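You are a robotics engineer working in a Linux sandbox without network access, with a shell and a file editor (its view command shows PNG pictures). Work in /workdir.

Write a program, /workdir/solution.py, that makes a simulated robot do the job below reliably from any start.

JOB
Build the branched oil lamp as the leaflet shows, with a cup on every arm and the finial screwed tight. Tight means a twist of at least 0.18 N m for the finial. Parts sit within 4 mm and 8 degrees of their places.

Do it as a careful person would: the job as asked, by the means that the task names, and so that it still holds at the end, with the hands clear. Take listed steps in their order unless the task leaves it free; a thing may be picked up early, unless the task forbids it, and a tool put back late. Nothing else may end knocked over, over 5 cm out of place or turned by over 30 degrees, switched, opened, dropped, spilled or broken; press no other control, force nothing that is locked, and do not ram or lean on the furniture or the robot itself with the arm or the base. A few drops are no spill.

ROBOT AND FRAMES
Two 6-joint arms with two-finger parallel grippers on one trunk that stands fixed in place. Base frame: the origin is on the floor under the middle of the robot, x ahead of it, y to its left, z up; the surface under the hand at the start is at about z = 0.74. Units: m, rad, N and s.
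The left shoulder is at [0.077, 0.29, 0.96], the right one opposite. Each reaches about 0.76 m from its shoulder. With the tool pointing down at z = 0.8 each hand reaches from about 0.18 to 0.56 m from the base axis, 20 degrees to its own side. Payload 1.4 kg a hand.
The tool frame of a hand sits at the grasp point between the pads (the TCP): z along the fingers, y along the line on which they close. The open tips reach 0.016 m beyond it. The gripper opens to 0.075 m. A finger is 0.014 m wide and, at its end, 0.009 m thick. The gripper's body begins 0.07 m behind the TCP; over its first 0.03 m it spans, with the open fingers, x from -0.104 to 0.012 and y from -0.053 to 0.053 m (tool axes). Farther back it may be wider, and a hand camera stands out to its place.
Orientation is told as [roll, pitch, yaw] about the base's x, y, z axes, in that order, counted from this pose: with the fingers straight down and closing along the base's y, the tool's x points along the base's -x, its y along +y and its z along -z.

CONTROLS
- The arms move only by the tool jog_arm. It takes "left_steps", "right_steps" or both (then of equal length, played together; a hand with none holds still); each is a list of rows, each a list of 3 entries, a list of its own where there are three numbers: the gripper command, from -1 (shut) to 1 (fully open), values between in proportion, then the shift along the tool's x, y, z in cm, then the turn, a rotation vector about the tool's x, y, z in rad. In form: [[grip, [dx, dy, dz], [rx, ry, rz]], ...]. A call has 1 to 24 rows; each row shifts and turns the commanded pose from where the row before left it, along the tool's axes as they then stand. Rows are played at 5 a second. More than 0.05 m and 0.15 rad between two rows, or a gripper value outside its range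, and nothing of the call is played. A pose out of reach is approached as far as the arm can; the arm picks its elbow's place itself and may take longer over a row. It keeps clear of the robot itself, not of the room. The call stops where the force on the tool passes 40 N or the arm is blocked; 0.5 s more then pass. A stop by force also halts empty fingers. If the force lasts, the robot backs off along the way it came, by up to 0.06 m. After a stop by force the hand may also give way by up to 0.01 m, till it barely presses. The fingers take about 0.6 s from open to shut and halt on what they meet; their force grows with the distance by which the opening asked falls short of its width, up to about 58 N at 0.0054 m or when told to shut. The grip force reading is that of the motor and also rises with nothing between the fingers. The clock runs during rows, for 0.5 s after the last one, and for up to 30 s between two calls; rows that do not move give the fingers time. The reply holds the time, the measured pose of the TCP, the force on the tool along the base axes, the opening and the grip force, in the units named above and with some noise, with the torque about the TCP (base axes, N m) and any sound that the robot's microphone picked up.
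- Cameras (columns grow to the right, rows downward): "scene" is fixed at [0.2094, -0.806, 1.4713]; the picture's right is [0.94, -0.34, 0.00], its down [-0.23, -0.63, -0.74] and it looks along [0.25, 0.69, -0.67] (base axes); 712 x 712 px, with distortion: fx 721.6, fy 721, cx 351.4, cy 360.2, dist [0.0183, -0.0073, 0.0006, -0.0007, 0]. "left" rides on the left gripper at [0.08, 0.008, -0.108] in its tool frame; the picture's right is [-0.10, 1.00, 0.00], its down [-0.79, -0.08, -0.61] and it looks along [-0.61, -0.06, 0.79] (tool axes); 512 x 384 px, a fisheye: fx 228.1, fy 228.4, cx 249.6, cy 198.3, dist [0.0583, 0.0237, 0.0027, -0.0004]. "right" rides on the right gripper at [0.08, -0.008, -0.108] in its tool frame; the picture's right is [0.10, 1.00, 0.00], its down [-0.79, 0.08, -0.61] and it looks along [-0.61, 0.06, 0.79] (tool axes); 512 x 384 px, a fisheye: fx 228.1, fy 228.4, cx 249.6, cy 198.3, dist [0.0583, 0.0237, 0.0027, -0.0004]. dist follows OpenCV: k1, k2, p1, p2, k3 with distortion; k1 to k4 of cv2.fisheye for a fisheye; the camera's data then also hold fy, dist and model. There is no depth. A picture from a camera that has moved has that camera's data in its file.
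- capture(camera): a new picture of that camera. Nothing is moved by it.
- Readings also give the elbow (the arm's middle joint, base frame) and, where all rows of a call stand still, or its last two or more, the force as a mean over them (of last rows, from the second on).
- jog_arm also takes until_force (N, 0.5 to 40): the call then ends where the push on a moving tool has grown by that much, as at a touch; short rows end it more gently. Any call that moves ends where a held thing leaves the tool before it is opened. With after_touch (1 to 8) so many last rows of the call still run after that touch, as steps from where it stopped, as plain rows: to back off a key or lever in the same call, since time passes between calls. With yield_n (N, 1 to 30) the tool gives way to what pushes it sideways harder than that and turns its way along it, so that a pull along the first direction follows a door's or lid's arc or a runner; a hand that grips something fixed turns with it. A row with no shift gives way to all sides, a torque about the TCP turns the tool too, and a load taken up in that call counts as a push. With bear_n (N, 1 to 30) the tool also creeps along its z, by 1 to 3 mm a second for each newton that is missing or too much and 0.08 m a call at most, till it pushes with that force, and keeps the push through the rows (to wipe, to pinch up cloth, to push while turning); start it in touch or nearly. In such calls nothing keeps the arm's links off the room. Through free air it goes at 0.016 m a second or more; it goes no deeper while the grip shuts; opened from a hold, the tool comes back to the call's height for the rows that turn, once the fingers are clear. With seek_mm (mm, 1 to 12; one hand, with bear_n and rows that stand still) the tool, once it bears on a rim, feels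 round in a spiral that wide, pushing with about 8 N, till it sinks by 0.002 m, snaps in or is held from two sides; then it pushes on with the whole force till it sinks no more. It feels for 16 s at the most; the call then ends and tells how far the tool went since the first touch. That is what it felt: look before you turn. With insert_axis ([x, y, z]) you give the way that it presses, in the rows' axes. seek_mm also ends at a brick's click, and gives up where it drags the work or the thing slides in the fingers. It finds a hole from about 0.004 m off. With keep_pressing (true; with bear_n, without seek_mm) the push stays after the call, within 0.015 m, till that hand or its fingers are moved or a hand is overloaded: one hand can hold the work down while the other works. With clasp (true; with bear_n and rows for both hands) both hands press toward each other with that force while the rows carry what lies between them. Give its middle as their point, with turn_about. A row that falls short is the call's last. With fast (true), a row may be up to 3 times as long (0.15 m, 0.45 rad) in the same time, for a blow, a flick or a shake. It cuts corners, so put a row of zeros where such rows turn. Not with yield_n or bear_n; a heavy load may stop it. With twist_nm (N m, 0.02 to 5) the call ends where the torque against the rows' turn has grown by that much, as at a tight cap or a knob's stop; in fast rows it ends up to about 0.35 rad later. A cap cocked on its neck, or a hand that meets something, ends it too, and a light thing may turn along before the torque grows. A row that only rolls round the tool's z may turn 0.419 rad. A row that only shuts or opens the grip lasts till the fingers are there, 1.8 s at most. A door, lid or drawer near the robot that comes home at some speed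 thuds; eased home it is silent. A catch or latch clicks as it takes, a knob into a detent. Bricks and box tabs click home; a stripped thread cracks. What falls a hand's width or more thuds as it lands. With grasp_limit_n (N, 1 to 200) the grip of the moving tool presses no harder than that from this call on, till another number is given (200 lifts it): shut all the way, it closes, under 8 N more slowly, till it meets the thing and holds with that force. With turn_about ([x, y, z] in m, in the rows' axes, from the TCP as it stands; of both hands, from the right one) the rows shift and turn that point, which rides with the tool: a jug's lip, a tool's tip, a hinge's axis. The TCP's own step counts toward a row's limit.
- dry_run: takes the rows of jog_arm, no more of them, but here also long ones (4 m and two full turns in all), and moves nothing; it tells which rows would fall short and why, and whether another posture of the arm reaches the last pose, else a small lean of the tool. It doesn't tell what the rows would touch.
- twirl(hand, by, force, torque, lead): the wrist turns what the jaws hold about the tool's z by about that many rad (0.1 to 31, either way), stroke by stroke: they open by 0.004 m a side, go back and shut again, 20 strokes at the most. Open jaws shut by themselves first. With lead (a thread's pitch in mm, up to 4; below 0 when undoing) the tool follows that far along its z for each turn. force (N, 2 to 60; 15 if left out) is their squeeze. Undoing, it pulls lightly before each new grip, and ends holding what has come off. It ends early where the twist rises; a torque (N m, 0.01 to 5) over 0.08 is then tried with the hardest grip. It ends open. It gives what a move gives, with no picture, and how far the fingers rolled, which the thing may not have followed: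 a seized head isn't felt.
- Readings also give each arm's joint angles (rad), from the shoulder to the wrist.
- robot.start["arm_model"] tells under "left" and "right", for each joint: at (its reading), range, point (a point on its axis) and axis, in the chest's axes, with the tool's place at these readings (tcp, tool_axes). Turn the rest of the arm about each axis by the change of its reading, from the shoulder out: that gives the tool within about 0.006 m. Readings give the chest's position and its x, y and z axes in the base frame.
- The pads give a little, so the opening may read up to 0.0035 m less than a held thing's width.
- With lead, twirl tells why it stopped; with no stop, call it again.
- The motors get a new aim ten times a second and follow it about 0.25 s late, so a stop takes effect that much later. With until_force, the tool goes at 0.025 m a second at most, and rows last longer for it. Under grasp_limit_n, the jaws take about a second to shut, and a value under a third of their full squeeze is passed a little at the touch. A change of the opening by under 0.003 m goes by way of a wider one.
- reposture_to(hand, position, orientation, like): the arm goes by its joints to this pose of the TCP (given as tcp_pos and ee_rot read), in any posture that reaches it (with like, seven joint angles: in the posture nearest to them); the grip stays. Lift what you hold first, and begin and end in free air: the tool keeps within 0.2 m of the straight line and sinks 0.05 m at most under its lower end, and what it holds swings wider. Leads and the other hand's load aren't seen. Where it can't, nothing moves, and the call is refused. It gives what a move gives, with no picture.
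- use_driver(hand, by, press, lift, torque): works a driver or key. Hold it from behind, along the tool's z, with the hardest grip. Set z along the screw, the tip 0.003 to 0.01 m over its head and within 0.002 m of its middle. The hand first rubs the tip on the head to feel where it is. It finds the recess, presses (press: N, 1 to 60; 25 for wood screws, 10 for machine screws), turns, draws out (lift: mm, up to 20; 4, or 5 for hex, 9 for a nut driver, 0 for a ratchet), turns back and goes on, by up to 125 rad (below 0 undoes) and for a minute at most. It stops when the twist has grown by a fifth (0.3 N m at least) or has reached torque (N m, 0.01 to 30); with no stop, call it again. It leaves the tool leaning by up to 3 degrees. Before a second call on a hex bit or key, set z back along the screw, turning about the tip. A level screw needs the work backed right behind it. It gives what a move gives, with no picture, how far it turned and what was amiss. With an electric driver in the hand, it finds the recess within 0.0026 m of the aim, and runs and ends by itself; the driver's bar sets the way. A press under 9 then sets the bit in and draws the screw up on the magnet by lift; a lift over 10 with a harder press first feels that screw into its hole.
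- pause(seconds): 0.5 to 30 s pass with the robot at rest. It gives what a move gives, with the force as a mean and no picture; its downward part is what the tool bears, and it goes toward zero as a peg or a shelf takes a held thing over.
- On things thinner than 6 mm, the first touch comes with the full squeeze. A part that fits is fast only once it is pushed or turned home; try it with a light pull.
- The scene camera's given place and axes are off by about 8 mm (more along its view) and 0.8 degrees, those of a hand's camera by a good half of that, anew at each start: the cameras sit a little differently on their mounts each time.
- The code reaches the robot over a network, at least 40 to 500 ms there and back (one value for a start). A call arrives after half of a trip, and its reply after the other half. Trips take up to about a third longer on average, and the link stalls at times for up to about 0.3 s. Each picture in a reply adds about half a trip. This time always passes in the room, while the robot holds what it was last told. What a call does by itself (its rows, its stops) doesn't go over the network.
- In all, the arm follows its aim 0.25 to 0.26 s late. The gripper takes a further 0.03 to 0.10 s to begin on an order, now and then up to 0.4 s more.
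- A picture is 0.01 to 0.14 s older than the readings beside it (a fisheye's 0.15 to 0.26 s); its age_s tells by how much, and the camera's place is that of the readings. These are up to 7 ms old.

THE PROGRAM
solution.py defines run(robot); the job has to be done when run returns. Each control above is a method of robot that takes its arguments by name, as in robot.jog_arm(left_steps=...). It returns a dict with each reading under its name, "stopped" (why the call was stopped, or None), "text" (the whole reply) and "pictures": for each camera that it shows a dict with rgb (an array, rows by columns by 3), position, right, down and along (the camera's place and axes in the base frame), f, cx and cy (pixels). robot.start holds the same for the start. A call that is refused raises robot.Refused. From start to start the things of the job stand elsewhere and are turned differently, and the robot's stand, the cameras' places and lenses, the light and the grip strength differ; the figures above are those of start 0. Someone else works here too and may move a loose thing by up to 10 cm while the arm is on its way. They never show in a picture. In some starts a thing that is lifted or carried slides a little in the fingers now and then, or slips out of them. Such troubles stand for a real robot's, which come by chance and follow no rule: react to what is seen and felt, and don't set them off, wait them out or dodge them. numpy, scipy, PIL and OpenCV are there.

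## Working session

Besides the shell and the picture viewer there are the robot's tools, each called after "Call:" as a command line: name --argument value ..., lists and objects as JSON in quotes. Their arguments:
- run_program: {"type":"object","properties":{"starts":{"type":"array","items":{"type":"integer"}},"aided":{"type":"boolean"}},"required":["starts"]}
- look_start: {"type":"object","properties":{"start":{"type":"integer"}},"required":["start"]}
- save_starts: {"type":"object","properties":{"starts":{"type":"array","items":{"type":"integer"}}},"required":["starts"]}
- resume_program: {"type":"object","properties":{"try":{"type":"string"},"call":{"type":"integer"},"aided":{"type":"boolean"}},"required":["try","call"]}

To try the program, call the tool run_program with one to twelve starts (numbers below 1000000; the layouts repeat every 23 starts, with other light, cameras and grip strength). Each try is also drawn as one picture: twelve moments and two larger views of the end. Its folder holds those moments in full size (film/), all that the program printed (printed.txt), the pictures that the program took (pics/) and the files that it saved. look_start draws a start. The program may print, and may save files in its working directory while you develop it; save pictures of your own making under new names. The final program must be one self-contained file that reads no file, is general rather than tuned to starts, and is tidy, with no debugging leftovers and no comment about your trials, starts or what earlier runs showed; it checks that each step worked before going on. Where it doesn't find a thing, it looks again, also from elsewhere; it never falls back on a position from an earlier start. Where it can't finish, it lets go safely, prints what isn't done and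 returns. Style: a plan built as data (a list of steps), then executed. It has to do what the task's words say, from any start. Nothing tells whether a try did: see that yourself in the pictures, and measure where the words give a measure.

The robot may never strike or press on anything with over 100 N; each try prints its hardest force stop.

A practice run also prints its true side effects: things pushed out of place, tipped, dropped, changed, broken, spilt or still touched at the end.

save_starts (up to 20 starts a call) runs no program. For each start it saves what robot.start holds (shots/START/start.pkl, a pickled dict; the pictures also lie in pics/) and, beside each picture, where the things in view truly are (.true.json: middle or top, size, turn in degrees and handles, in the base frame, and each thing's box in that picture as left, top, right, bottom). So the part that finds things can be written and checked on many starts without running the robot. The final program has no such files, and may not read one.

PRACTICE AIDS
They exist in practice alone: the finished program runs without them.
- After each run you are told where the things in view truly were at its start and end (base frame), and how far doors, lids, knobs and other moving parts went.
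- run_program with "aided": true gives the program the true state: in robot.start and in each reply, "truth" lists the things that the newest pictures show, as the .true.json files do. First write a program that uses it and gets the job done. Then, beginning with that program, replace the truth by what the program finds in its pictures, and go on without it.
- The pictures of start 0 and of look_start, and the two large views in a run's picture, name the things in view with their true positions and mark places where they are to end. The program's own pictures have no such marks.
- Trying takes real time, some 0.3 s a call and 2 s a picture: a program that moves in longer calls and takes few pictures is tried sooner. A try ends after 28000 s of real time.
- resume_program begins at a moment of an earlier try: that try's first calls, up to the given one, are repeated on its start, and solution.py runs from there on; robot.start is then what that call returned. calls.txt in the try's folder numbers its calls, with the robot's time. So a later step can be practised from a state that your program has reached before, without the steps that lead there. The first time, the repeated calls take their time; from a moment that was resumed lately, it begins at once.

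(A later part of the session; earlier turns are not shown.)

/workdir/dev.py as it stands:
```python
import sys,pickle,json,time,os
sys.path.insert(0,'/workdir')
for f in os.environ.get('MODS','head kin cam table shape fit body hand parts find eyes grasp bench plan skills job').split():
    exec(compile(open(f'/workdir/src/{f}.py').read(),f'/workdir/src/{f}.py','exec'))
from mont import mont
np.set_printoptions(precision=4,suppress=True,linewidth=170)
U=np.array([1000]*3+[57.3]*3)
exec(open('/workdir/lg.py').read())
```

```bash
cd /workdir; cat src/plan.py
```

```text
# ---------------------------------------------------------------- where the parts belong

ROD_TOP = 0.218
HEIGHTS = {'dish': 0.024, 'short baluster': 0.046, 'cross hub': 0.076, 'tall baluster': 0.094,
           'straight hub': 0.154, 'bowl': 0.172, 'finial': 0.2086}
HUBS = {'long arm': ('cross hub', 4), 'short arm': ('straight hub', 2)}
REACH = {'long arm': 0.085, 'short arm': 0.0486}


def turns(n):
    return pose(spin(2, np.arange(n) * 2 * np.pi / n))


def lead(kind):
    """How far above its seat a part first meets its host."""
    return ROD_TOP - HEIGHTS[kind] if kind in HEIGHTS else 0.0157 if kind in HUBS else 0.0075


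def hover(kind):
    """How far above its host a part is brought through free air."""
    return 0.009 if kind == 'finial' else 0.025


def free_seats(bench, kind):
    """The hosts that have room for a part, and the poses that it may take on them."""
    lamp = bench.lamp.family
    if kind in HEIGHTS:
        return [(lamp[1], shift(z=HEIGHTS[kind]) @ turn) for turn in turns(4 if 'hub' in kind else 72)]
    if kind in HUBS:
        hub = next(thing for thing in lamp if thing.kind == HUBS[kind][0])
        seats = turns(HUBS[kind][1]) @ shift(x=SOCKET / 1000, z=0.018)
        return [(hub, seat) for seat in seats if all(gap(seat, arm.at)[0] > 0.012 for arm in hub.guests)]
    return [(arm, shift(x=REACH[arm.kind], z=0.0245) @ turn) for arm in lamp if arm.kind in HUBS and not arm.guests
            for turn in turns(72)]


# ---------------------------------------------------------------- choosing grasps

SLACK = 0.007                       # how much wider than a part the fingers open to let it go
STANDOFF = 0.06                     # how far before a grasp the careful moves begin


class Stop:
    """Tool poses, one for each candidate of a plan, where a hand has to stand clear of obstacles.

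    Obstacles without a table are given in a part's axes, and only the gripper counts against them."""
    LEAST, ENOUGH = 0.002, 0.008

    def __init__(self, hand, tools, width, obstacles):
        self.hand, self.tools, self.width, self.obstacles = hand, tools, np.minimum(width, Hand.OPEN), obstacles

    def strain(self, index, grace):
        """How awkward the poses are for the arm; infinite where it can't stand."""
        if not self.obstacles.table:
            return 0.0
        tools = self.tools[index]
        q, room = self.hand.rough_joints(tools)
        room = room + 20 * grace
        lowest = (tools[:, 2, :3] @ CORNERS.T).min(1) + tools[:, 2, 3] - np.abs(tools[:, 2, 1]) * self.width[index] / 2
        return np.where((room > 0.08) & (lowest > TABLE), 0.03 / np.maximum(room - 0.04, 0.04)
                        + 0.1 * np.abs(q[:, 4] - np.pi / 2), np.inf)

    def room(self, index):
        hand, tools, width = self.hand, self.tools[index], self.width[index]
        solids = hand.solids(hand.joints(tools)[0], width) if self.obstacles.table else gripper(hand.side, tools, width)
        return self.obstacles.room(solids, self.ENOUGH, -0.001)


def sift(cost, stops, wanted=10, patience=4000, grace=0.0):
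    """The candidates that pass all stops, with that much grace, the best first, and their costs."""
    index = np.nonzero(np.isfinite(cost))[0]
    cost = cost[index]
    for stop in stops:
        cost = cost + stop.strain(index, grace) / np.sqrt(len(stops))
        index, cost = index[np.isfinite(cost)], cost[np.isfinite(cost)]
    room, tried = np.zeros(len(index)), np.arange(min(patience, len(index)))
    ranks = np.argsort(cost)[tried + ((tried / patience) ** 2 * (len(index) - len(tried))).astype(int)]
    for batch in np.split(ranks, [50, 150, 300, 600, 1000, 1500, 2200, 3000]):
        room[batch] = Stop.ENOUGH
        for stop in stops:
            batch = batch[room[batch] > Stop.LEAST]
            if len(batch):
                room[batch] = np.minimum(room[batch], stop.room(index[batch]) + grace)
        if (room > Stop.LEAST).sum() >= 3 * wanted or (room > 0.005).sum() >= wanted:
            break
    cost = cost + 0.0025 / np.maximum(room, 1e-6)
    passed = np.nonzero(room > Stop.LEAST)[0]
    passed = passed[np.argsort(cost[passed])]
    return index[passed], cost[passed]


class Snug(Stop):
    """The fingers on a part, or drawn back from it: they may come as close as they like, but must not touch."""

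    def __init__(self, hand, thing, grasps, back=0.0):
        skin = apply(inv(thing.place), skin_of([member.solid for member in thing.family]))
        super().__init__(hand, drawn_back(grasps.tools, back), grasps.width + (SLACK - 0.002 if back else 0.002),
                         Obstacles((skin, 0), table=False))

    def room(self, index):
        solids = gripper(self.hand.side, self.tools[index], self.width[index])
        return np.where(self.obstacles.room(solids, 0.001, -0.0005) > -0.0005, self.ENOUGH, -1.0)


def taking(bench, hand, thing, grasps, grace=0.0):
    """The stops of a hand that takes a part from where it is; with grace, it may come that much closer to things."""
    tools, obstacles = thing.place @ grasps.start, bench.obstacles().wider(-grace)
    return [Stop(hand, drawn_back(tools, back), grasps.opening, obstacles) for back in (0, STANDOFF, 0.025)] + [
        Snug(hand, thing, grasps), Stop(hand, moved(tools, 0.04 * EZ), grasps.width, bench.obstacles(thing.family))]


class Mount:
    """How parts get mounted: with which grasps, on which seats, and let go how far above them.

    Once a part is on the rod, the hand may pivot about its pads, so that the rod passes the gripper's body."""
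    PIVOT_HEIGHT = 0.16

    def __init__(self, hand, kind, grasps, hosts, seats, drop, pivot):
        self.hand, self.kind, self.grasps, self.hosts, self.seats = hand, kind, grasps, hosts, seats
        self.drop, self.pivot, self.cost = drop, pivot, grasps.cost + 25 * drop + 0.4 * (pivot != 0) + 0.3 * np.abs(pivot)

    def __getitem__(self, k):
        return Mount(self.hand, self.kind, self.grasps[k], *(np.asarray(a)[k] for a in (self.hosts, self.seats, self.drop, self.pivot)))

    @classmethod
    def drawn(cls, bench, hand, kind, grasps):
        hosts, seats = map(np.array, zip(*free_seats(bench, kind)))
        rng, n, low = bench.rng, len(grasps), HEIGHTS.get(kind, 1) < 0.1
        which = rng.integers(0, len(seats), n)
        drop = low * np.maximum(rng.uniform(-0.03, 0.04, n), 0)
        lean = np.arctan2(-grasps.tools[:, 2, 0], -grasps.tools[:, 2, 2])
        pivot = low * (rng.random(n) < 0.7) * (lean - rng.uniform(0.98, 1.25, n))
        return cls(hand, kind, grasps, hosts[which], seats[which], drop, pivot)

    @property
    def turning(self):
        """The height over its seat at which the hand pivots about the part."""
        return np.maximum(self.PIVOT_HEIGHT - HEIGHTS.get(self.kind, 1) - self.grasps.pinch[..., 2], self.drop)

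    def aim(self, height, turn=np.eye(4)):
        """The tool's pose with the held part at a height over its seat."""
        return moved(self.hosts.place @ self.seats, height * EZ) @ turn @ self.hand.grasp

    @property
    def height(self):
        """How far the held part is above its seat."""
        return (self.hand.tool - self.aim(0))[2, 3]

    @property
    def mouth(self):
        """Where the part first meets its host."""
        return (self.hosts.place @ self.seats)[:3, 3] + lead(self.kind) * (self.kind not in HUBS) * EZ

    def path(self):
        """Points all over the arm, wherever it goes while it mounts the part."""
        tools = [stop.tools[0] for stop in self[None].stops(self.hand.load, None) if type(stop) is Stop]
        return skin_of([solid for q in self.hand.joints(np.array(tools))[0] for solid in self.hand.solids(q)])

    def stops(self, thing, obstacles):
        places = {host: host.place for host in set(self.hosts)}
        seats, hand, grasps = np.reshape([places[host] for host in self.hosts], (-1, 4, 4)) @ self.seats, self.hand, self.grasps
        after, turning = grasps.pivoted(self.pivot), self.turning

        def stop(grasps, height, back=0.0, slack=0.0):
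            tools = drawn_back(moved(seats, np.multiply.outer(height, EZ)) @ grasps.tools, back)
            return Stop(hand, tools, grasps.width + slack, obstacles)

        stops = [stop(after, self.drop, slack=SLACK), stop(grasps, lead(self.kind) + hover(self.kind))]
        if self.kind != 'finial':
            stops += [stop(grasps, turning), stop(after, turning), stop(after, (turning + self.drop) / 2),
                      stop(after, self.drop, 0.02, SLACK), stop(after, self.drop, 0.045, SLACK)]
        return stops + [Snug(hand, thing, after, back) for back in (0, 0.012, 0.024)]


def plan_mounts(bench, hand, thing, grasps, stops=(), wanted=10):
    """Ways to mount a part with some of these grasps, which also pass some more stops; the best first."""
    mounts = Mount.drawn(bench, hand, thing.kind, grasps)
    stops = mounts.stops(thing, bench.obstacles([thing])) + list(stops)
    index, mounts.cost = sift(mounts.cost, stops, wanted, grace=0.0025 * (thing.host is hand))
    return [(cost, mounts[k]) for k, cost in zip(index, mounts.cost)]


def plan_direct(bench, hand, thing):
    """Ways for one hand to mount a part, after picking it up if it has not yet."""
    if thing.host is hand:
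        return plan_mounts(bench, hand, thing, hand.hold.as_held(hand).repeated(4000)) if hand.hold.firm else []
    grasps = Grasps.drawn(thing.kind, bench.rng, True, thing.place)
    return plan_mounts(bench, hand, thing, grasps, taking(bench, hand, thing, grasps))


class Laden(Stop):
    """A stop at which the part in the hand has to be clear of the obstacles too."""

    def __init__(self, hand, thing, places, grasps, obstacles):
        super().__init__(hand, places @ grasps.tools, grasps.width, obstacles)
        self.places, self.shape = places, thing.shape

    def room(self, index):
        cargo = self.obstacles.room([(self.shape, self.places[index])], self.ENOUGH + 0.004, self.LEAST)
        return np.minimum(super().room(index), cargo - 0.004)


def any_grasps(bench, hand, thing, grace=0.0):
    """Grasps by which a part can be lifted, or the one by which it is held; and the stops on the way to them."""
    if thing.host is hand:
        return hand.hold.as_held(hand).repeated(1), []
    grasps = Grasps.drawn(thing.kind, bench.rng, False, thing.place, 80000)
    return grasps, taking(bench, hand, thing, grasps, grace)


def plan_pass(bench, giver, thing):
    """A way to pass a part to the other hand, which can then mount it: the two grasps and the part's place in the air."""
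    gives, stops = any_grasps(bench, giver, thing)
    if stops and not len(sift(gives.cost, stops, 1, 1500)[0]):
        return None
    mounts = plan_mounts(bench, giver.other, thing, Grasps.drawn(thing.kind, bench.rng, True), wanted=5)
    for take in [way.grasps for _, way in mounts[:1] + mounts[1::4][:2 if stops else 8]]:
        bulk = [solid for back in (0, 0.015, 0.03, STANDOFF) for width in (take.width, take.opening)
                for solid in gripper(giver.other.side, drawn_back(take.tools, back), width)]
        near = Obstacles((skin_of(bulk), 0.002 if stops else 0.0), table=False)
        apart = [Stop(giver, drawn_back(gives.tools, back), gives.width + SLACK, near) for back in (0, 0.015, 0.04)]
        for k in sift(gives.cost, apart[:1] + stops + apart[1:], 4, 1500)[0][:9:3]:
            place = meeting(bench, giver, thing, gives[k], take)
            if place is not None:
                return gives[k], take, place
    return None


def meeting(bench, giver, thing, give, take, n=100000):
    """The best place at which both hands can hold a part at once, if there is one."""
    rng, taker, obstacles = bench.rng, giver.other, bench.obstacles([thing]).wider(0.012)
    R, middles = Rotation.random(n, rng).as_matrix(), rng.uniform((0.26, -0.12, 0.07), (0.54, 0.3, 0.3), (n, 3))
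    places = pose(R, middles + TABLE * EZ - R @ thing.shape.middle)
    places = places[taker.rough_joints(places @ take.tools)[1] > 0.12]
    places = places[giver.rough_joints(places @ give.tools)[1] > 0.12]
    stops = [Stop(hand, drawn_back(places @ grasp.tools, back), np.full(len(places), grasp.opening), obstacles)
             for hand, grasp, back in ((taker, take, 0), (giver, give, 0.05), (taker, take, STANDOFF))]
    stops.append(Laden(giver, thing, places, give.repeated(len(places)), obstacles))
    for place in places[sift(3 * places[:, 2, 3], stops, 8, 600)[0]]:
        q = {hand: hand.joints(place @ grasp.tools)[0] for hand, grasp in ((giver, give), (taker, take))}
        limbs = {hand: Obstacles((skin_of(hand.solids(q[hand])), 0), table=False) for hand in q}
        if all(limbs[hand.other].room(hand.solids(q[hand][None])[-len(LIMBS):])[0] > 0.02 for hand in q):
            return place
    return None


# ---------------------------------------------------------------- making room

def workplace(bench):
    """Where the lamp is best built: the right hand reaches all its seats there, and the left hand the cups'."""
    shape, at = bench.clutter.top
    spots = np.c_[np.arange(0.36, 0.5, 0.002), np.full(70, -0.11), np.full(70, TABLE)]
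    rims = spots[:, None] + 0.074 * spin(2, np.arange(12) * np.pi / 6)[:, :, 0] - 0.02 * EZ
    return spots[(shape.depth(apply(inv(at), rims)) < 0).all(1).argmax()]


def lamp_zones(bench):
    """The room that the lamp needs, round the workplace and on its way there: lines on the table, and their radii."""
    return [(workplace(bench), workplace(bench), 0.115), (bench.lamp.at[:3, 3], workplace(bench), 0.088)]


def approach_zone(thing):
    """The room that the nearer hand needs to get at a part."""
    toward = min((shoulder(side) - thing.middle for side in SIDES), key=np.linalg.norm)
    return thing.middle, thing.middle + 0.3 * toward, 0.075


def leeway(zones, points):
    """How far the points lie outside these zones."""
    distances = []
    for start, end, radius in zones:
        way, offsets = (end - start)[:2], (points - start)[..., :2]
        along = np.clip(offsets @ way / (way @ way + 1e-9), 0, 1)
        distances.append(np.linalg.norm(offsets - along[..., None] * way, axis=-1) - radius)
    return np.min(distances, 0)


def free_spots(bench, thing, zones, count):
    """Spots on the table, outside the zones, that have room for a part and are handy for its hand; and their costs.

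    Arms reach the right hand by way of the left one; cups may wait on either side till the lamp has arms."""
    rng, (top, at), radius = bench.rng, bench.clutter.top, thing.shape.radius
    waits = thing.kind == 'cup' and not bench.mounted('long arm')
    sides = SIDES[:1] if thing.kind in HUBS else SIDES if waits else SIDES[1:]
    spots = rng.uniform((0.2, -0.62, TABLE), (0.62, 0.62, TABLE), (20000, 3))
    others = np.vstack([skin_of(bench.solids([thing])), bench.clutter.points])
    free = cKDTree(others[:, :2]).query(spots[:, :2])[0] - radius
    edge = (top.skin[:, :2].max(0) - np.abs(apply(inv(at), spots)[:, :2])).min(1) - radius
    aside = leeway(zones, spots) - radius
    far = np.min([np.abs(np.linalg.norm((spots - shoulder(side))[:, :2], axis=1) - 0.34) for side in sides], 0)
    cost = 12 * np.maximum(far - 0.06, 0) + 25 * np.maximum(0.05 - free, 0) + 15 * np.maximum(0.06 - aside, 0)
    cost += np.linalg.norm(spots - thing.middle, axis=1) + 20 * np.maximum(0.04 - edge, 0)
    cost += 100 * ((free < 0.008) | (edge < 0.005) | (aside < 0.01))
    chosen = np.argsort(cost)[(max((cost < 100).sum(), 50) * rng.random(count) ** 3).astype(int)]
    return spots[chosen], cost[chosen]


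def resting_places(bench, thing, zones, grasps):
    """Free places on the table for a part in these grasps: their poses, leans and costs.

    An arm is laid on its side, or leant over so far that it lies down by itself; the other parts stand.
    At need, a part that is in hand is set down just as it hangs in the fingers."""
    rng, shape, count = bench.rng, thing.shape, len(grasps)
    (spots, cost), yaws = free_spots(bench, thing, zones, count), spin(2, rng.uniform(-np.pi, np.pi, count))
    R, leans = yaws.copy(), np.zeros(count)
    if thing.kind in HUBS:
        side, leans = rng.integers(0, 2, count), np.maximum(rng.uniform(-0.8, 0.9, count), 0)
        R = R @ np.array([swing(down, -EZ) for down in shape.rests[:2]])[side]
        R = R @ spin(0, np.sign(shape.rests[side, 1]) * leans)
    anyhow = (rng.random(count) < 0.1) & bool(thing.host)
    R[anyhow] = (yaws @ DOWN @ inv(grasps.tools)[:, :3, :3])[anyhow]
    p, lift = spots - R @ shape.middle, anyhow * rng.uniform(0, 0.02, count)
    p[:, 2] = TABLE + lift - (R[:, 2] @ shape.skin[ConvexHull(shape.skin).vertices].T).min(1)
    return pose(R, p), leans * ~anyhow, cost + np.where(anyhow, 5 + 100 * lift, leans)


def plan_stagings(bench, hand, thing, zones, grace=0.0):
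    """Ways for a hand to put a part somewhere handier: cost, grasp, place, and how far it leans there."""
    (grasps, stops), obstacles = any_grasps(bench, hand, thing, grace), bench.obstacles([thing])
    index, cost = sift(grasps.cost, stops, 30) if stops else ([0], np.zeros(1))
    if not len(index):
        return []
    which = bench.rng.integers(0, len(index), 30000)
    grasps = grasps[index][which]
    places, leans, extra = resting_places(bench, thing, zones, grasps)
    stops = [Stop(hand, drawn_back(moved(places, 0.002 * EZ) @ grasps.tools, back), grasps.width + SLACK, obstacles)
             for back in (0, 0.045)] + [Laden(hand, thing, moved(places, 0.03 * EZ), grasps, obstacles)]
    return [(c, grasps[k], places[k], leans[k]) for k, c in zip(*sift(cost[which] + extra, stops, 5))]


def plan_slides(bench, hand):
    """Ways for a hand to slide the lamp to the workplace by its rod: cost, grasp and the place where it ends."""
    foot, obstacles = bench.lamp, bench.obstacles(bench.lamp.family)
    grasps = Grasps.drawn('foot', bench.rng, True, foot.at)
    turn = bench.rng.uniform(-0.7, 0.7, len(grasps))
    ends = pose(spin(2, turn) @ foot.at[:3, :3], workplace(bench))
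    askew = wrap(4 * (np.arctan2(ends[:, 1, 0], ends[:, 0, 0]) - 0.45)) / 4
    halfway = pose(spin(2, turn / 2) @ foot.at[:3, :3], (foot.at[:3, 3] + workplace(bench)) / 2)
    stops = taking(bench, hand, foot, grasps) + [
        Stop(hand, drawn_back(places @ grasps.tools, back), grasps.width + SLACK, obstacles.wider(0.006))
        for places, back in ((ends, 0), (ends, 0.045), (halfway, 0))]
    cost = grasps.cost + 25 * grasps.pinch[:, 2] + 0.5 * np.abs(turn) + 3 * askew ** 2
    return [(c, grasps[k], ends[k]) for k, c in zip(*sift(cost, stops, 5))]
```

```bash
cd /workdir; cat src/skills.py src/job.py
```

```text
# ---------------------------------------------------------------- taking and putting

FIRM, LIGHT = 30, 12                # grip forces


@contextmanager
def retreating(retreat):
    """Gets a hand out of a tight place before a trouble is passed on."""
    try:
        yield
    except Trouble:
        retreat()
        raise


def in_hand(hand, thing, place):
    """Makes a thing the hand's own. Between the pads it may slide and swing; it rolls only in a loose hold."""
    degrees = (1, 4, 1) if hand.hold.firm else (8, 6, 8) if thing.kind in HUBS else (2, 5, 2)
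    thing.put(hand, place, spread((2, 0.7, 2), degrees, inv(hand.tool) @ place))


def reach_for(bench, hand, thing, grasp):
    """Brings the open fingers round a thing, by what the hand's camera shows."""
    hand.grip(grasp.opening)
    bench.go(hand, drawn_back(thing.place @ grasp.start, STANDOFF))
    with retreating(lambda: hand.glide(drawn_back(thing.place @ grasp.start, STANDOFF))):
        for back in (0.02, 0.0):
            view = bench.eyes.look(hand)
            gone = [] if thing.host else list(bench.gone(view))
            if thing not in gone and not bench.confirm(thing, [view] + [hand.other.view] * bool(thing.host)):
                gone.append(thing)
            if gone:
                for lost in gone:
                    if not lost.host:
                        bench.lose(lost)
                raise Trouble(f'the {gone[0].kind} is not where it was')
            if thing is bench.lamp:
                bench.refit(thing.family[:2], [view], True)
            hand.settle(drawn_back(thing.place @ grasp.start, back), 0.002 if back else 0.0012)


def take_hold(hand, thing, grasp, force=FIRM):
    place = thing.place @ grasp.start @ inv(grasp.tools)
    place = moved(place, -apply(inv(hand.tool) @ place, grasp.pinch)[1] * hand.tool[:3, 1])
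    hand.grip(0.0, grasp_limit_n=force)
    log('  width %.1f of %.1f' % (hand.width * 1e3, grasp.width * 1e3))
    if not -0.005 < hand.width - grasp.width < 0.003:
        hand.grip(grasp.opening)
        hand.glide(drawn_back(hand.tool, STANDOFF))
        raise Trouble(f'the fingers did not close on the {thing.kind} as they should')
    hand.hold = grasp
    in_hand(hand, thing, place)


def see_hold(bench, hand, others=()):
    """Finds how a part sits in the fingers; tells whether the pictures show it there."""
    thing = hand.load
    if hand.width < 0.003:
        raise Slip(thing)
    hand.sure = bench.confirm(thing, [bench.eyes.look(hand), *others])
    return hand.sure


def check_hold(bench, hand, others=()):
    if not see_hold(bench, hand, others):
        raise Trouble(f'the {hand.load.kind} does not sit in the fingers as it should')


def pick(bench, hand, thing, grasp):
    reach_for(bench, hand, thing, grasp)
    take_hold(hand, thing, grasp)
    hand.glide(moved(hand.tool, 0.04 * EZ))
    check_hold(bench, hand)


def let_go(hand, host, place, doubt):
    """Eases a part's weight on to what is under it, opens the fingers and draws them back."""
    hand.contact = hand.weight * EZ
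    hand.glide(hand.tool)
    hand.contact = np.zeros(3)
    hand.grip(hand.hold.width + SLACK)
    hand.load.put(host, place, doubt)
    hand.glide(drawn_back(hand.tool, 0.045))


def put_down(bench, hand, place, lean):
    """Sets a part down on the table, and finds where it has come to rest."""
    thing = hand.load
    bench.go(hand, moved(place, 0.03 * EZ) @ hand.grasp)
    if see_hold(bench, hand):
        hand.settle(moved(place, 0.006 * EZ) @ hand.grasp, 0.002)
    hand.glide(moved(place, -0.002 * EZ) @ hand.grasp, 0.004)
    if lean:
        touch = thing.shape.skin[(thing.shape.skin @ place[2, :3]).argmin()]
        place = place @ shift(*touch) @ pose(spin(0, np.sign(place[2, 1]) * lean)) @ shift(*-touch)
        place[2, 3] = TABLE - (thing.shape.skin @ place[2, :3]).min()
    let_go(hand, None, place, STANDING if place[2, 2] > 0.999 else spread(3, 4))
    if not hand.sure or not bench.confirm(thing, [bench.eyes.look(hand)]):
        bench.lose(thing)
        bench.find_missing()


def slide(bench, hand, grasp, goal):
    """Slides the lamp over the table by its rod, taking a part of its weight. The pads turn the rod square to them."""
    def standing():
        place = foot.place
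        return pose(swing(place[:3, 2], EZ) @ place[:3, :3], np.r_[apply(place, grasp.pinch)[:2], TABLE])

    foot = bench.lamp
    reach_for(bench, hand, foot, grasp)
    take_hold(hand, foot, grasp, 200)
    for _ in range(3):
        start = standing()
        way = (goal - start)[:3, 3]
        hand.contact = (hand.weight - 11) * (EZ - 0.5 * way / max(np.linalg.norm(way), 0.01))
        hand.follow([between(start, goal, s) @ hand.grasp for s in np.linspace(0, 1, 3 + pieces(np.linalg.norm(way), 0.01))])
        log('  slid', untwist(inv(goal @ hand.grasp) @ hand.tool) * U, hand.force, hand.width)
        if gap(standing(), goal)[0] < 0.01:
            break
    bench.squared = hand.width < 0.0088
    let_go(hand, None, standing() @ pose(spin(2, 0.8 * (hand.width > 0.01))), spread((2, 2, 0.2), (0.1, 0.1, 0.7)))
    bench.align_lamp()


def hand_over(bench, giver, take, place):
    taker, thing = giver.other, giver.load
    bench.go(giver, place @ giver.grasp)
    check_hold(bench, giver)
    reach_for(bench, taker, thing, take)
    take_hold(taker, thing, take)
    giver.grip(giver.hold.width + SLACK)
    giver.glide(drawn_back(giver.tool, 0.05))
    check_hold(bench, taker, [bench.eyes.look(giver)])
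    bench.park(giver)


# ---------------------------------------------------------------- mounting

SEATED = spread((0.6, 0.6, 1.5), (2, 2, 4))
PITCH, TIGHT = 1.25, 0.3            # the finial's thread (mm) and the twist that it gets (N m)


GAP = 0.003                         # how far above its host a part is lined up
TAPS = 0.0005 * np.sqrt(np.arange(10))[:, None] * spin(2, 2.4 * np.arange(10))[:, :, 0]       # where to try, round the aim


def watch_seat(bench, way, view):
    """A low picture of a seat by the free hand, across the line of sight of another picture, and out of the way."""
    other = unit((view.at[:3, 3] - way.mouth) * (1, 1, 0))
    return bench.watch(way.hand.other, way.mouth, lambda toward: -2.5 * (toward @ other) ** 2 - 4 * (toward[:, 2] - 0.3) ** 2,
                       0.12, 0.035, Obstacles((way.path(), 0.004)))


def line_up(bench, way, watchers):
    """Brings a held part just over its seat, by pictures that show both; gives the hands that now watch the seat."""
    hand, host, thing = way.hand, way.hosts, way.hand.load
    views = [bench.eyes.glance(each) for each in [hand] + watchers]
    views += watch_seat(bench, way, views[-1])
    things = [thing, host] + [host.host] * (host.kind in HUBS)
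    for doubtful in (thing, host, None):
        seen = bench.refit(things, views, True, way.mouth)
        if min(borne_out(seen[thing]), borne_out(seen[host])) > 0.45:
            break
        if doubtful and borne_out(seen[doubtful]) <= 0.45:
            bench.confirm(doubtful, views)
    log('  off', untwist(inv(host.place @ way.seats) @ thing.place) * U - [0, 0, lead(way.kind) * 1000, 0, 0, 0])
    if borne_out(seen[thing]) < 0.35:
        hand.sure = False
        raise Trouble(f'the {thing.kind} does not sit in the fingers as it should')
    if borne_out(seen[host]) < 0.25:
        bench.lose(bench.lamp)
        raise Trouble(f'the {host.kind} is not where it was')
    hand.settle(way.aim(lead(way.kind) + GAP), 0.001)
    return [hand.other] * (len(views) > 1)


def enter(way):
    """Taps a part on its host, here and there about its aim, till it goes in; tells whether it did."""
    top = lead(way.kind)
    for aside in TAPS:
        way.hand.follow([moved(way.aim(top + height), aside) for height in (GAP, GAP, 0, -0.003, -0.006)])
        log('  tap', aside[:2] * 1e3, (way.hand.tool - way.aim(top))[:3, 3] * 1e3)
        if way.height < top - 0.003:
            return True
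    return False


def sink(way, height):
    """Lowers a part to a height over its seat, stretch by stretch, wiggling it where it sticks; tells whether it got there."""
    for _ in range(12):
        goal = max(height, way.height - 0.02)
        way.hand.glide(way.aim(goal), 0.005, shake=goal == height)
        if way.height > goal + 0.007:
            turns = [pose(spin(2, yaw)) for yaw in (0.1, 0.2, 0.1, 0, -0.1, -0.2, -0.1, 0)]
            way.hand.follow([way.aim(goal + 0.005, turn) for turn in turns], True)
            log('  wiggled', (way.height - goal) * 1e3)
        if goal == height or way.height > goal + 0.012:
            break
    return way.height < height + 0.007


def lift_off(way, height):
    """Lifts a part off its seat, stretch by stretch; tells whether it came."""
    for _ in range(12):
        way.hand.glide(way.aim(min(way.height + 0.025, height)), 0.006)
        if way.height > height - 0.004:
            return True
    return False


def plug(bench, way, watchers):
    """Pushes an arm's peg down its socket, or a cup down its pin; tells whether the pictures show it there."""
    sink(way, -0.003)
    bench.refit([way.hand.load, way.hosts], [bench.eyes.glance(each) for each in [way.hand] + watchers], True, way.mouth)
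    log('  plugged', untwist(inv(way.hosts.place @ way.seats) @ way.hand.load.place) * U)
    return way.height < 0.003


def thread(bench, way, watchers):
    """Lowers a part down the rod; tells whether it went."""
    hand, thing = way.hand, way.hand.load
    if way.pivot:
        if not sink(way, way.turning):
            return False
        place, grasp = thing.place, hand.hold.as_held(hand)
        hand.grip(0.0, grasp_limit_n=LIGHT)
        hand.follow([place @ grasp.pivoted(s * way.pivot).tools for s in np.linspace(0, 1, 12)])
        hand.grip(0.0, grasp_limit_n=FIRM)
        in_hand(hand, thing, place)
        bench.confirm(thing, [bench.eyes.glance(hand)])
    return sink(way, way.drop - 0.001) or bool(way.pivot)


def screw(bench, way, watchers):
    """Sets the finial on the thread and turns it till it is tight."""
    hand = way.hand
    for _ in range(4):
        hand.call('twirl', hand=hand.side, by=31, force=20, torque=TIGHT, lead=PITCH)
        hand.command = hand.reading
        log('  twirl', hand.reply['stopped'], said(hand.reply), hand.tool[:3, 3] - way.aim(0)[:3, 3])
        if hand.reply['stopped']:
            return True
    return True


def sits(bench, thing, views):
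    """Whether the pictures show a part on its seat."""
    if not views or not bench.confirm(thing, views):
        return False
    off = inv(thing.seat) @ thing.at
    log('  sits', untwist(off) * U)
    return np.linalg.norm(off[:3, 3]) < 0.003 and off[2, 2] > np.cos(np.radians(7))


def check_seat(bench, thing, views):
    """Makes sure that a part is on its seat, with a closer look if these pictures leave a doubt."""
    if not sits(bench, thing, views):
        thing.at = thing.seat
        if not sits(bench, thing, bench.look_round(thing.middle, (-0.8, 0.0, 0.8), 0.5, 0.12, 0.04)):
            host = thing.host
            bench.lose(thing)
            raise Trouble(f'the {thing.kind} does not sit on the {host.kind}')


def insert(bench, way):
    """Gets a held part from over its seat on to it, in several tries; gives the hands that watch."""
    finish, watchers = screw if way.kind == 'finial' else thread if way.kind in HEIGHTS else plug, line_up(bench, way, [])
    for _ in range(4):
        watchers = line_up(bench, way, watchers)
        if enter(way) and finish(bench, way, watchers):
            return watchers
        if not lift_off(way, lead(way.kind) + GAP):
            return watchers
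    raise Trouble(f'the {way.kind} does not go on the {way.hosts.kind}')


def seat(bench, way):
    """Mounts the part that a hand holds, lets it go, and checks that it sits right."""
    hand, host, thing, above = way.hand, way.hosts, way.hand.load, lead(way.kind) + hover(way.kind)
    bench.go(hand, way.aim(above))
    check_hold(bench, hand)
    with retreating(lambda: lift_off(way, above) if hand.width > hand.hold.width - 0.005 else None):
        watchers = insert(bench, way)
    log('  end', untwist(inv(host.place @ way.seats) @ thing.place) * U)
    thing.seat = way.seats
    let_go(hand, host, host.place @ thing.seat, SEATED)
    check_seat(bench, thing, [bench.eyes.glance(each) for each in [hand] + watchers])


# ---------------------------------------------------------------- the steps of the job

def cheapest(plans):
    return min(plans, key=lambda plan: plan[0], default=None)


def stage(bench, thing, zones=(), grace=0.0):
    """Puts a part in a free and handy place, outside the lamp's room and these zones; tells whether there was a way."""
    zones = lamp_zones(bench) + list(zones)
    if thing.host is None:
        best = cheapest((cost, hand, grasp) for hand in bench.hands
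                        for cost, grasp, _, _ in plan_stagings(bench, hand, thing, zones, grace))
        if not best:
            return False
        pick(bench, best[1], thing, best[2])
    best = cheapest(plan_stagings(bench, thing.host, thing, zones))
    if not best:
        raise Trouble(f'there is no room to put the {thing.kind} down')
    put_down(bench, thing.host, *best[2:])
    return True


def clear_one(bench, zones, but=None):
    """Takes one part out of some zones, the deepest that can be taken; tells whether there was one."""
    depths = {thing: leeway(zones, skin_of([thing.solid])).min() for thing in bench.loose() if thing is not but}
    return any(stage(bench, thing, zones) for thing in sorted(depths, key=depths.get) if depths[thing] < 0)


def find_parts(bench):
    """Finds all parts. One that does not sit surely in the fingers is put down, to be found anew."""
    if bench.eyes.map is None:
        bench.survey()
    bench.find_missing()
    if bench.missing()['foot']:
        raise Trouble('the foot is not to be seen')
    for thing in bench.held():
        if not thing.host.sure:
            stage(bench, thing)


def place_foot(bench):
    """Clears the workplace and the way there, and slides the foot to it."""
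    for _ in range(3):
        if bench.squared and np.linalg.norm(bench.lamp.at[:3, 3] - workplace(bench)) < 0.025:
            return
        for thing in bench.held():
            stage(bench, thing)
        for _ in range(16):
            if not clear_one(bench, lamp_zones(bench)):
                break
        best = cheapest((cost, hand, grasp, end) for hand in bench.hands for cost, grasp, end in plan_slides(bench, hand))
        if best:
            slide(bench, *best[1:])
    if not bench.mounted('cross hub'):
        raise Trouble('the foot has not come to its place')


def advance(bench, thing):
    """Takes a part one move further on a way to its seat, by one hand or by both; tells whether there was such a way."""
    hands = [thing.host] if thing.host else sorted(bench.hands, key=lambda hand: np.linalg.norm(shoulder(hand.side) - thing.middle))
    direct = cheapest(plan for hand in hands for plan in plan_direct(bench, hand, thing))
    if direct:
        if thing.host:
            seat(bench, direct[1])
        else:
            pick(bench, direct[1].hand, thing, direct[1].grasps)
        return True
    for giver in hands * bool(thing.kind in HUBS or thing.place[2, 2] < 0.9 or thing.host):
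        passing = plan_pass(bench, giver, thing)
        if passing:
            if thing.host:
                hand_over(bench, giver, *passing[1:])
            else:
                pick(bench, giver, thing, passing[0])
            return True
    return False


def make_way(bench, things):
    """Moves something so that one of these parts may get to its seat; tells whether anything could be moved."""
    if bench.held():
        return stage(bench, bench.held()[0])
    return (clear_one(bench, lamp_zones(bench))
            or any(stage(bench, thing, grace=grace) for grace in (0.0, 0.002) for thing in things)
            or any(clear_one(bench, [approach_zone(thing)], thing) for thing in things))


def mount(bench, kind, count):
    """Brings the number of parts of a kind on the lamp up to this count."""
    for _ in range(10):
        if len(bench.mounted(kind)) >= count:
            return
        things = bench.held() or sorted(bench.loose(kind), key=lambda thing: np.linalg.norm(thing.middle - bench.lamp.middle))
        if not any(advance(bench, thing) for thing in things if thing.kind == kind) and not make_way(bench, things):
            raise Trouble(f'no {kind} can be taken')
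    raise Trouble(f'the {kind} does not get to its seat')


def inspect(bench):
    """Makes sure that all cups are still on their arms, and takes the hands away."""
    views = bench.look_round(apply(bench.lamp.at, 0.16 * EZ), (-0.9, 0.0, 0.9), 0.6, 0.22, 0.12)
    for cup in bench.mounted('cup'):
        check_seat(bench, cup, views)
    for hand in bench.hands:
        bench.park(hand)


LEAFLET = [('dish', 1), ('short baluster', 1), ('cross hub', 1), ('long arm', 4), ('cup', 4), ('tall baluster', 1),
           ('straight hub', 1), ('short arm', 2), ('cup', 2), ('bowl', 1), ('finial', 1)]
ORDER = [kind for kind, count in LEAFLET for _ in range(count)]
PLAN = ([('find the parts', find_parts, ()), ('place the foot', place_foot, ())]
        + [(f'mount {kind} {ORDER[:k + 1].count(kind)} of {COUNTS[kind]}', mount, (kind, ORDER[:k + 1].count(kind)))
           for k, kind in enumerate(ORDER)]
        + [('inspect the lamp', inspect, ())])
SETBACKS = 6                        # how often one step may go wrong


def leave(bench):
    """Puts down what the hands hold, and takes them away."""
    for hand in bench.hands:
        try:
            if hand.load:
                stage(bench, hand.load)
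            bench.park(hand)
        except (Trouble, hand.robot.Refused) as trouble:
            print(f'leaving: {trouble}')


def carry_out(bench, plan):
    """Carries out the steps in order. After a setback it begins again: a step that is already done costs nothing."""
    setbacks, done = [0] * len(plan), 0
    while done < len(plan):
        name, step, arguments = plan[done]
        try:
            step(bench, *arguments)
            done += 1
        except (Trouble, bench.eyes.robot.Refused) as trouble:
            print(f'{name}: {trouble}')
            if isinstance(trouble, Slip):
                bench.lose(trouble.thing)
            setbacks[done] += 1
            if setbacks[done] == SETBACKS:
                leave(bench)
                return [name for name, _, _ in plan[done:]]
            if setbacks[done] % 2 == 0:
                for hand in bench.hands:
                    hand.sure = False
            done = 0
    return []


def run(robot):
    undone = carry_out(Bench(robot), PLAN)
    print('Not done: ' + ', '.join(undone) if undone else 'The lamp is built.')
```

```bash
cd /workdir; cat exp/dbg.py exp/e10.py; cat mk.sh edit.py mockall.sh lg.sh
```

```text
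import pickle, time, io, os, sys, traceback, builtins
np.set_printoptions(precision=2,suppress=True,linewidth=170)
U=np.array([1000]*3+[57.3]*3)
class Counting:
    def __init__(s,robot,n=0): s._r,s.n,s.start,s.Refused,s.last=robot,n,robot.start,robot.Refused,robot.start; s.wait=0; s.t=0
    def __getattr__(s,name):
        f=getattr(s._r,name)
        def call(**k):
            t=time.time(); s.n+=1; s.last=f(**k); s.wait+=time.time()-t; s.t=s.last.get('t',s.t)
            if s.last.get('truth'): s.truth=s.last['truth']
            if s.last.get('stopped'): log('   STOP',name,s.last['stopped'][:70])
            return s.last
        return call
R=None; LOGF=open('log.txt','w'); T0=time.time()
def log(*a): builtins.print('%d|%.0f'%(R.n,R.t),*a,file=LOGF,flush=True)
def statics():
    d={('shape',k):v for k,v in SHAPES.items()}; d['robot',]=R
    d.update({('class',k):v for k,v in globals().items() if isinstance(v,type) and v.__module__==Thing.__module__})
    return d
def checkpoint(name,obj):
    ids={id(v):k for k,v in statics().items()}
    class P(pickle.Pickler):
        def persistent_id(s,o): return ids.get(id(o))
    for h in obj[0].hands:
        h.reply=None
        if h.view:
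            for k in ('clear','shades','brass','evidence'): h.view.__dict__.pop(k,None)
        h.lens._grid=None
    import gzip
    with gzip.open(f'ck_{name}.pkl','wb',1) as f: P(f).dump((R.n,obj))
    log('checkpoint',name,'real %.0f wait %.0f cpu %.0f'%(time.time()-T0,R.wait,time.process_time()))
def restore(path):
    d=statics()
    class Un(pickle.Unpickler):
        def persistent_load(s,k): return d[k]
    import gzip
    R.n,obj=Un(gzip.open(path,'rb')).load()
    for h in obj[0].hands:
        pass
    return obj
def overlay(s,px=256,half=None):
    T=s.relative(); c=apply(T,s.shape.middle); half=half or min(max(s.shape.radius*1.2,0.03),0.07)
    if s.shape is SHAPES['rod']: c,half=apply(T,np.array([0,0,0.19])),0.04
    if s.focus is not None: c,half=apply(T,s.focus),0.035
    z=unit(c); y=unit(EY-z*(z@EY)); x=np.cross(y,z)
    u,w=np.meshgrid(*[np.linspace(-half,half,px)]*2)
    im=cv2.remap(s.view.rgb,s.view.lens.project(c+u[...,None]*x+w[...,None]*y).astype(np.float32),None,cv2.INTER_CUBIC)
    if s.count:
        d=apply(T,s.shape.edges[s.index,0]); d=d*(np.linalg.norm(c)/(d@z))[:,None]
        for a,b in ((np.c_[d@x,d@y]+half)*(px-1)/2/half).round().astype(int):
            if 0<=a<px and 0<=b<px: im[b,a]=(0,255,0)
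    return im
def snap(seen,tag=''):
    ims=[overlay(s) for S in seen.values() for s in S if s.count]
    if ims:
        im=np.hstack(ims[:6]).copy(); cv2.putText(im,f'{R.n} {tag}',(3,14),0,0.45,(0,255,255),1); os.makedirs('ov',exist_ok=True); cv2.imwrite(f'ov/{R.n:04d}{tag}.jpg',im[...,::-1])
_refit=Bench.refit
def refit(self,things,views,*a,**k):
    before={t:t.place for t in things}; seen=_refit(self,things,views,*a,**k)
    log('  fit',' | '.join('%s %s l=%.2f s=%s'%(t.kind,(np.r_[t.middle-apply(before[t],t.shape.middle),rotvec(t.place[:3,:3]@before[t][:3,:3].T)]*U).round(1),likeness(S),','.join('%.2f/%d'%(s.support,s.count) for s in S)) for t,S in seen.items()),'loc',[int(v.marks is not None) for v in views])
    snap(seen); return seen
Bench.refit=refit
def tool_pose(pitch=0,yaw=0,p=(0,0,0),roll=0):
    return pose(spin(2,np.radians(yaw))@spin(1,-np.radians(pitch))@spin(0,np.radians(roll))@DOWN,p)
def truth(name): return [(t['centre'],t['yaw'],t['tilt']) for t in getattr(R,'truth',[]) if name in t['name']]
def said(r): return [l for l in r['text'].split('\n') if not l.startswith(('left_','right_','chest','truth','t:'))]
MOVES=[]
_play=Hand.play
def play(self,aims,rest=0,**o):
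    q0,c0=self.q,inverse(self.side,self.command)[0]; r=_play(self,aims,rest,**o)
    MOVES.append(dict(n=R.n,side=self.side,c0=c0,q0=q0,c=inverse(self.side,self.command)[0],q=self.q,rows=len(aims),rest=rest,o=o,stop=r,load=self.load and self.load.kind,F=self.force))
    if 'bear_n' in o: log('   bear',said(self.reply))
    return r
Hand.play=play
_settle=Hand.settle; _glide=Hand.glide; SET=[]
def settle(self,tool,*a,**k):
    SET[:]=[0]
    try: _settle(self,tool,*a,**k)
    finally: log('   settle',*SET[1:]); SET[:]=[]
def glide(self,tool,*a,**k):
    r=_glide(self,tool,*a,**k); e=((self.tool[:3,3]-tool[:3,3])*1e3).round(1)
    if SET: SET.append(e)
    else: log('   glide',e,'F',self.force.round(0),'w %.1f'%(self.width*1e3))
    return r
Hand.settle,Hand.glide=settle,glide
VIEWS=[]; _look=Eyes.glance
def look(self,hand):
    v=_look(self,hand); model=hand.linkage.tool(hand.q)@hand.linkage.mount
    v.n=R.n; VIEWS.append(dict(n=R.n,side=hand.side,q=hand.q,load=hand.load and hand.load.kind,model=model,at=v.at,info=v.information,loc=v.marks is not None and len(v.marks[0])))
    os.makedirs('views',exist_ok=True); cv2.imwrite(f'views/{R.n:04d}.png',np.dstack([v.rgb[...,::-1],255-v.hidden.astype(np.uint8)]))
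    return v
Eyes.glance=look
GAUGE=[]
def gauge(bench):
    A,B=[],[]
    for t in R.start['truth'] if 'truth' in R.start else []:
        c=np.array(t['centre']); near=[x for x in bench.things if x.standing and x.kind.split()[-1] in t['name'] and np.linalg.norm(x.middle[:2]-c[:2])<0.035]
        if near: A.append(c[:2]); B.append(near[0].middle[:2])
    if len(A)>3: GAUGE[:]=[cv2.estimateAffinePartial2D(np.array(A),np.array(B),method=cv2.LMEDS)[0]]
def true_off(thing):
    c=[np.r_[GAUGE[0]@np.r_[t['centre'][:2],1],t['centre'][2]] for t in getattr(R,'truth',[]) if GAUGE and thing.kind.split()[-1] in t['name']]
    return min([((thing.middle-p)*1e3).round(1) for p in c],key=lambda d:np.linalg.norm(d[:2]),default=None)
def run(robot):
    global R
    R=Counting(robot)
    try: main(R)
    except Exception: log(traceback.format_exc()); builtins.print('EXC',traceback.format_exc()[-300:])
    pickle.dump(MOVES,open('moves.pkl','wb')); pickle.dump(VIEWS,open('views.pkl','wb'))
    log('end real %.0f wait %.0f cpu %.0f'%(time.time()-T0,R.wait,time.process_time()))
def print(*a): log('PRINT',*a); builtins.print(R.n,*a)
def traced(name):
    f=globals()[name]
    def g(*a,**k):
        t=time.process_time()
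        d=[x.side if isinstance(x,Hand) else '%s%s'%(x.kind,(x.middle*1e3).round()) if isinstance(x,Thing) else '%s %s pivot %.2f drop %.3f tilt %.0f'%(x.hand.side,x.kind,x.pivot,x.drop,np.degrees(np.arccos(-x.aim(0)[2,2] if x.hand.load else 1))) if isinstance(x,Mount) else 'grasp pinch %s z %s d %.1f'%((x.pinch*1e3).round(),x.tools[:3,2],x.depth*1e3) if isinstance(x,Grasps) else '' for x in a]
        if not name.startswith('plan'): log(' >',name,*[x for x in d if x])
        r=f(*a,**k)
        if name.startswith('plan'): log(' ',name,*[x for x in d if x],'cpu %.1f'%(time.process_time()-t),len(r) if isinstance(r,list) else r is not None)
        return r
    globals()[name]=g
for name in 'pick put_down slide hand_over seat plan_direct plan_pass plan_stagings plan_slides'.split(): traced(name)
_search=Bench.search
def search(self,views,low,high):
    old=list(self.things); _search(self,views,low,high)
    log(' search',len(views),'found',[(t.kind,(t.middle*1e3).round().tolist(),round(float(t.likeness),2)) for t in self.things if t not in old][:3],'missing',{k:v for k,v in self.missing().items() if v})
Bench.search=search
def logged(bench,name,step):
    def g(*a):
        n=R.n; log('==',name)
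        try: step(*a)
        except Trouble:
            if R.n>n and len(CK)<4: CK.append(1); checkpoint(str(R.n),(bench,))
            raise
        if R.n>n:
            log('   done real %.0f cpu %.0f'%(time.time()-T0,time.process_time()))
            if not CK and step is find_parts: CK.append(1); gauge(bench); checkpoint('boot',(bench,))
            if bench.lamp: log('   true off',[(t.kind,true_off(t)) for t in bench.lamp.family if t.kind=='foot' or t.kind in name])
    return g
CK=[]; SETBACKS=2
def main(robot):
    bench=Bench(robot)
    undone=carry_out(bench,[(n,logged(bench,n,s),a) for n,s,a in PLAN])
    print('undone',undone[:1],len(undone))
_missing=Bench.find_missing; SWEEPS=[0]
def find_missing(self):
    if any(self.missing().values()): SWEEPS[0]+=1
    if SWEEPS[0]>2: raise RuntimeError('too many sweeps')
    _missing(self)
Bench.find_missing=find_missing
#!/bin/bash
cd /workdir; f=""; for m in ${MODS:-head kin cam table shape fit body hand parts find eyes grasp bench plan skills job}; do f="$f src/$m.py"; done; ./build.sh $f "$@"
def sub(path,old,new,count=1):
    s=open(path).read(); assert old in s,(path,old[:60]); open(path,'w').write(s.replace(old,new,count))
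def block(path,start,end,new):
    s=open(path).read(); i=s.index(start); j=s.index(end,i+1) if end else len(s); open(path,'w').write(s[:i]+new+s[j:])
#!/bin/bash
cd /workdir; export OMP_NUM_THREADS=1; echo ${@:-$(seq 23 45)} | xargs -n1 -P2 python3 mock.py > v/mock.txt 2>&1; sort v/mock.txt
#!/bin/bash
# lg.sh RUN from to [grep -v pattern]
awk -F'|' -v a=$2 -v b=$3 '$1+0>=a && $1+0<=b' /workdir/runs/$1*/log.txt | grep -v "== \|checkpoint\|done real" | grep -v "${4:-zzzz}" | cut -c1-${W:-210}
```

```bash
cd /workdir; cat mock.py; grep -n "def spread" -A14 src/*.py | head -40
```

```text
exec(open('/workdir/dev.py').read())
import traceback, builtins
os.makedirs('runs/mock',exist_ok=True)
class Mock:
    class Refused(Exception): pass
    def __init__(s):
        s.start=pickle.load(open('/workdir/shots/0/start.pkl','rb')); s.r=dict(s.start); s.calls=s.pics=s.rows=0; s.block={k:0 for k in SIDES}; s.bench=None
        s.T={k:pose(Rotation.from_euler('xyz',s.r[k+'_ee_rot']).as_matrix()@DOWN,s.r[k+'_tcp_pos']) for k in SIDES}
    def jog_arm(s,**k):
        s.calls+=1; text=''
        for side in SIDES:
            Q=[]
            for g,d,r in k.get(side+'_steps',[]):
                assert np.linalg.norm(d)<=5 and np.linalg.norm(r)<=(0.419 if abs(r[0])+abs(r[1])+np.abs(d).sum()<1e-9 else 0.15),(d,r)
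                T=s.T[side]@twist(np.r_[np.array(d)/100,r]); s.rows+=1
                q,room=inverse(side,T)
                if min((q-Q_LOW).min(),(Q_HIGH-q).min())<-0.01 or room<-0.3: text='out of reach'; log('   MOCK out of reach',side,np.degrees(q).round()); break
                s.T[side]=T; w=0.0375*(g+1); Q.append(q)
                if w>s.block[side]: s.block[side]=0
                s.r[side+'_width']=max(w,s.block[side])
            s.r[side+'_tcp_pos']=s.T[side][:3,3]; s.r[side+'_ee_rot']=Rotation.from_matrix(s.T[side][:3,:3]@DOWN).as_euler('xyz')
        return dict(s.r,stopped=None,text=text)
    def twirl(s,**k): s.calls+=1; s.block[k['hand']]=0; s.r[k['hand']+'_width']+=0.008; return dict(s.r,stopped='the twist rose',text='tight')
def log(*a): builtins.print('%d'%M.calls,*a,file=LOGF,flush=True)
print=log; SETBACKS=2; said=lambda r:''
class S:
    support,count=0.9,100
def look(self,hand):
    M.pics+=1; v=View(M.start['pictures'][hand.side],hand.lens,hand.place,hand.side); v.q=hand.q; hand.view=v; return v
Eyes.look=Eyes.glance=look; inspect=lambda b:0; PLAN=PLAN[:-1]; Hand.STIFFNESS=Hand.STIFFNESS*1e9
Bench.confirm=lambda self,t,v:True
Bench.refit=lambda self,things,views,*a:{t:[S] for t in things}
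Bench.gone=lambda self,v:[]
def align_lamp(self):
    v=self.look_round(apply(self.lamp.at,0.11*EZ),(-0.7,0.7),0.7,0.19,0.1)
    if len(v)<2: log('   WARN align views',len(v))
Bench.align_lamp=align_lamp
def unshape(d): s=Shape(); s.__dict__.update(d); return s
def survey(self):
    B=pickle.load(open(f'ds/{N}_bench.pkl','rb')); C=self.clutter=Clutter.__new__(Clutter); C.__dict__.update(B['clutter'])
    C.top=(unshape(B['top'][0]),B['top'][1]); C.rack=[(unshape(s),a) for s,a in B['rack']]
    for h in self.hands: self.park(h)
    if not any(k=='foot' for k,_ in B['things']): B['things']+=[(k,a) for k,a,*_ in pickle.load(open(f'ds/{N}_found.pkl','rb')) if k=='foot']
    for k,at in B['things']:
        t=Thing(k,at)
        if k=='foot': self.lamp=t; t.at=pose(spin(2,N*1.0),np.r_[at[:2,3],TABLE]); Thing('rod',t.at).put(t,t.at,spread(0.2,0.1))
        self.things+=t.family
    self.fixed=Obstacles((C.points,0.001)); self.eyes.map=True; self.align_lamp()
Bench.survey=survey
Bench.search=lambda *a:0
_take=take_hold
def take_hold(hand,thing,grasp,*a):
    M.block[hand.side]=float(grasp.width); _take(hand,thing,grasp,*a)
    if thing.kind!='foot': thing.at=inv(hand.linkage.mount)@twist(hand.rng.normal(0,1,6)*[5e-4,2e-4,7e-4,0.004,0.015,0.004])@hand.linkage.mount@thing.at
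def traced(name):
    f=globals()[name]
    def g(*a,**k):
        t=time.process_time(); c=M.calls; r=f(*a,**k)
        d=[x.side if isinstance(x,Hand) else '%s%s'%(x.kind,x.middle[:2].round(2)) if isinstance(x,Thing) else x.hand.side+' pivot %.2f drop %.3f'%(x.pivot,x.drop) if isinstance(x,Mount) else '' for x in a]
        log('  ',name,*[x for x in d if x],'cpu %.1f'%(time.process_time()-t),len(r) if isinstance(r,list) else '' if r is None else bool(r)); STAT[name]=STAT.get(name,0)+1; return r
    globals()[name]=g
for name in os.environ.get('TR','pick put_down slide hand_over seat plan_direct plan_pass plan_stagings plan_slides').split(): traced(name)
_watch=Bench.watch
def watch(self,hand,*a,**k):
    t=time.process_time(); r=_watch(self,hand,*a,**k)
    if r: d=r[0].at[:3,3]-a[0]; log('   VP',hand.side,'span %.2f elev %.0f az %.0f'%(np.linalg.norm(d),np.degrees(np.arcsin(unit(d)[2])),np.degrees(np.arctan2(d[1],d[0]))%360),'cpu %.1f'%(time.process_time()-t))
    if not r: log('   WARN no viewpoint',hand.side,a[0].round(3)); STAT['noview']=STAT.get('noview',0)+1
    return r
Bench.watch=watch
_follow=Hand.follow
def follow(self,tools,*a,**k):
    if BENCH.lamp and len(tools):
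        q=self.joints(np.array(tools))[0]; near=[t for t in BENCH.things if np.linalg.norm(t.middle-self.tool[:3,3])<0.0 or t.host is self]
        r=BENCH.obstacles([x for t in near for x in t.family]+(self.other.guests)).room(self.solids(q))
        if r.min()<-0.001: log('   WARN glide room %.1f'%(r.min()*1e3),self.side,traceback.extract_stack()[-3].name,traceback.extract_stack()[-4].name); STAT['tight']=STAT.get('tight',0)+1
    return _follow(self,tools,*a,**k)
Hand.follow=follow
if __name__=='__main__':
  for N in map(int,sys.argv[1:]):
    LOGF=open(f'runs/mock/{N}.txt','w'); M=Mock(); STAT={}; t0=time.process_time(); BENCH=Bench(M); done='all'
    try:
        name=''
        def logged(n,f):
            def g(*a): log(n); f(*a)
            return g
        un=carry_out(BENCH,[(n,logged(n,f),a) for n,f,a in PLAN])
        if un: done='FAIL ['+un[0]+']'
    except Exception: log(traceback.format_exc()); done='EXC '+name
    builtins.print(N,done,'calls',M.calls,'rows',M.rows,'pics',M.pics,'cpu %.0f'%(time.process_time()-t0),{k:v for k,v in STAT.items() if not k.startswith(('plan','best','seat'))},flush=True)
src/cam.py:77:def spread(millimetres, degrees, at=np.eye(4)):
src/cam.py-78-    """Information matrix of a pose that is known to so many mm and degrees, in the frame in which it is given."""
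src/cam.py-79-    sigma = np.r_[np.broadcast_to(millimetres, 3) * 1e-3, np.radians(np.broadcast_to(degrees, 3))]
src/cam.py-80-    root = np.kron(np.eye(2), at[:3, :3])
src/cam.py-81-    root[:3, 3:] = np.cross(at[:3, 3], at[:3, :3].T).T
src/cam.py-82-    return root.T @ (root / sigma[:, None] ** 2)
src/cam.py-83-
src/cam.py-84-
src/cam.py-85-def loosened(information, millimetres, degrees):
src/cam.py-86-    return np.linalg.inv(np.linalg.inv(information) + np.linalg.inv(spread(millimetres, degrees)))
src/cam.py-87-
src/cam.py-88-
src/cam.py-89-class Guess:
src/cam.py-90-    """An uncertain pose."""
src/cam.py-91-
```

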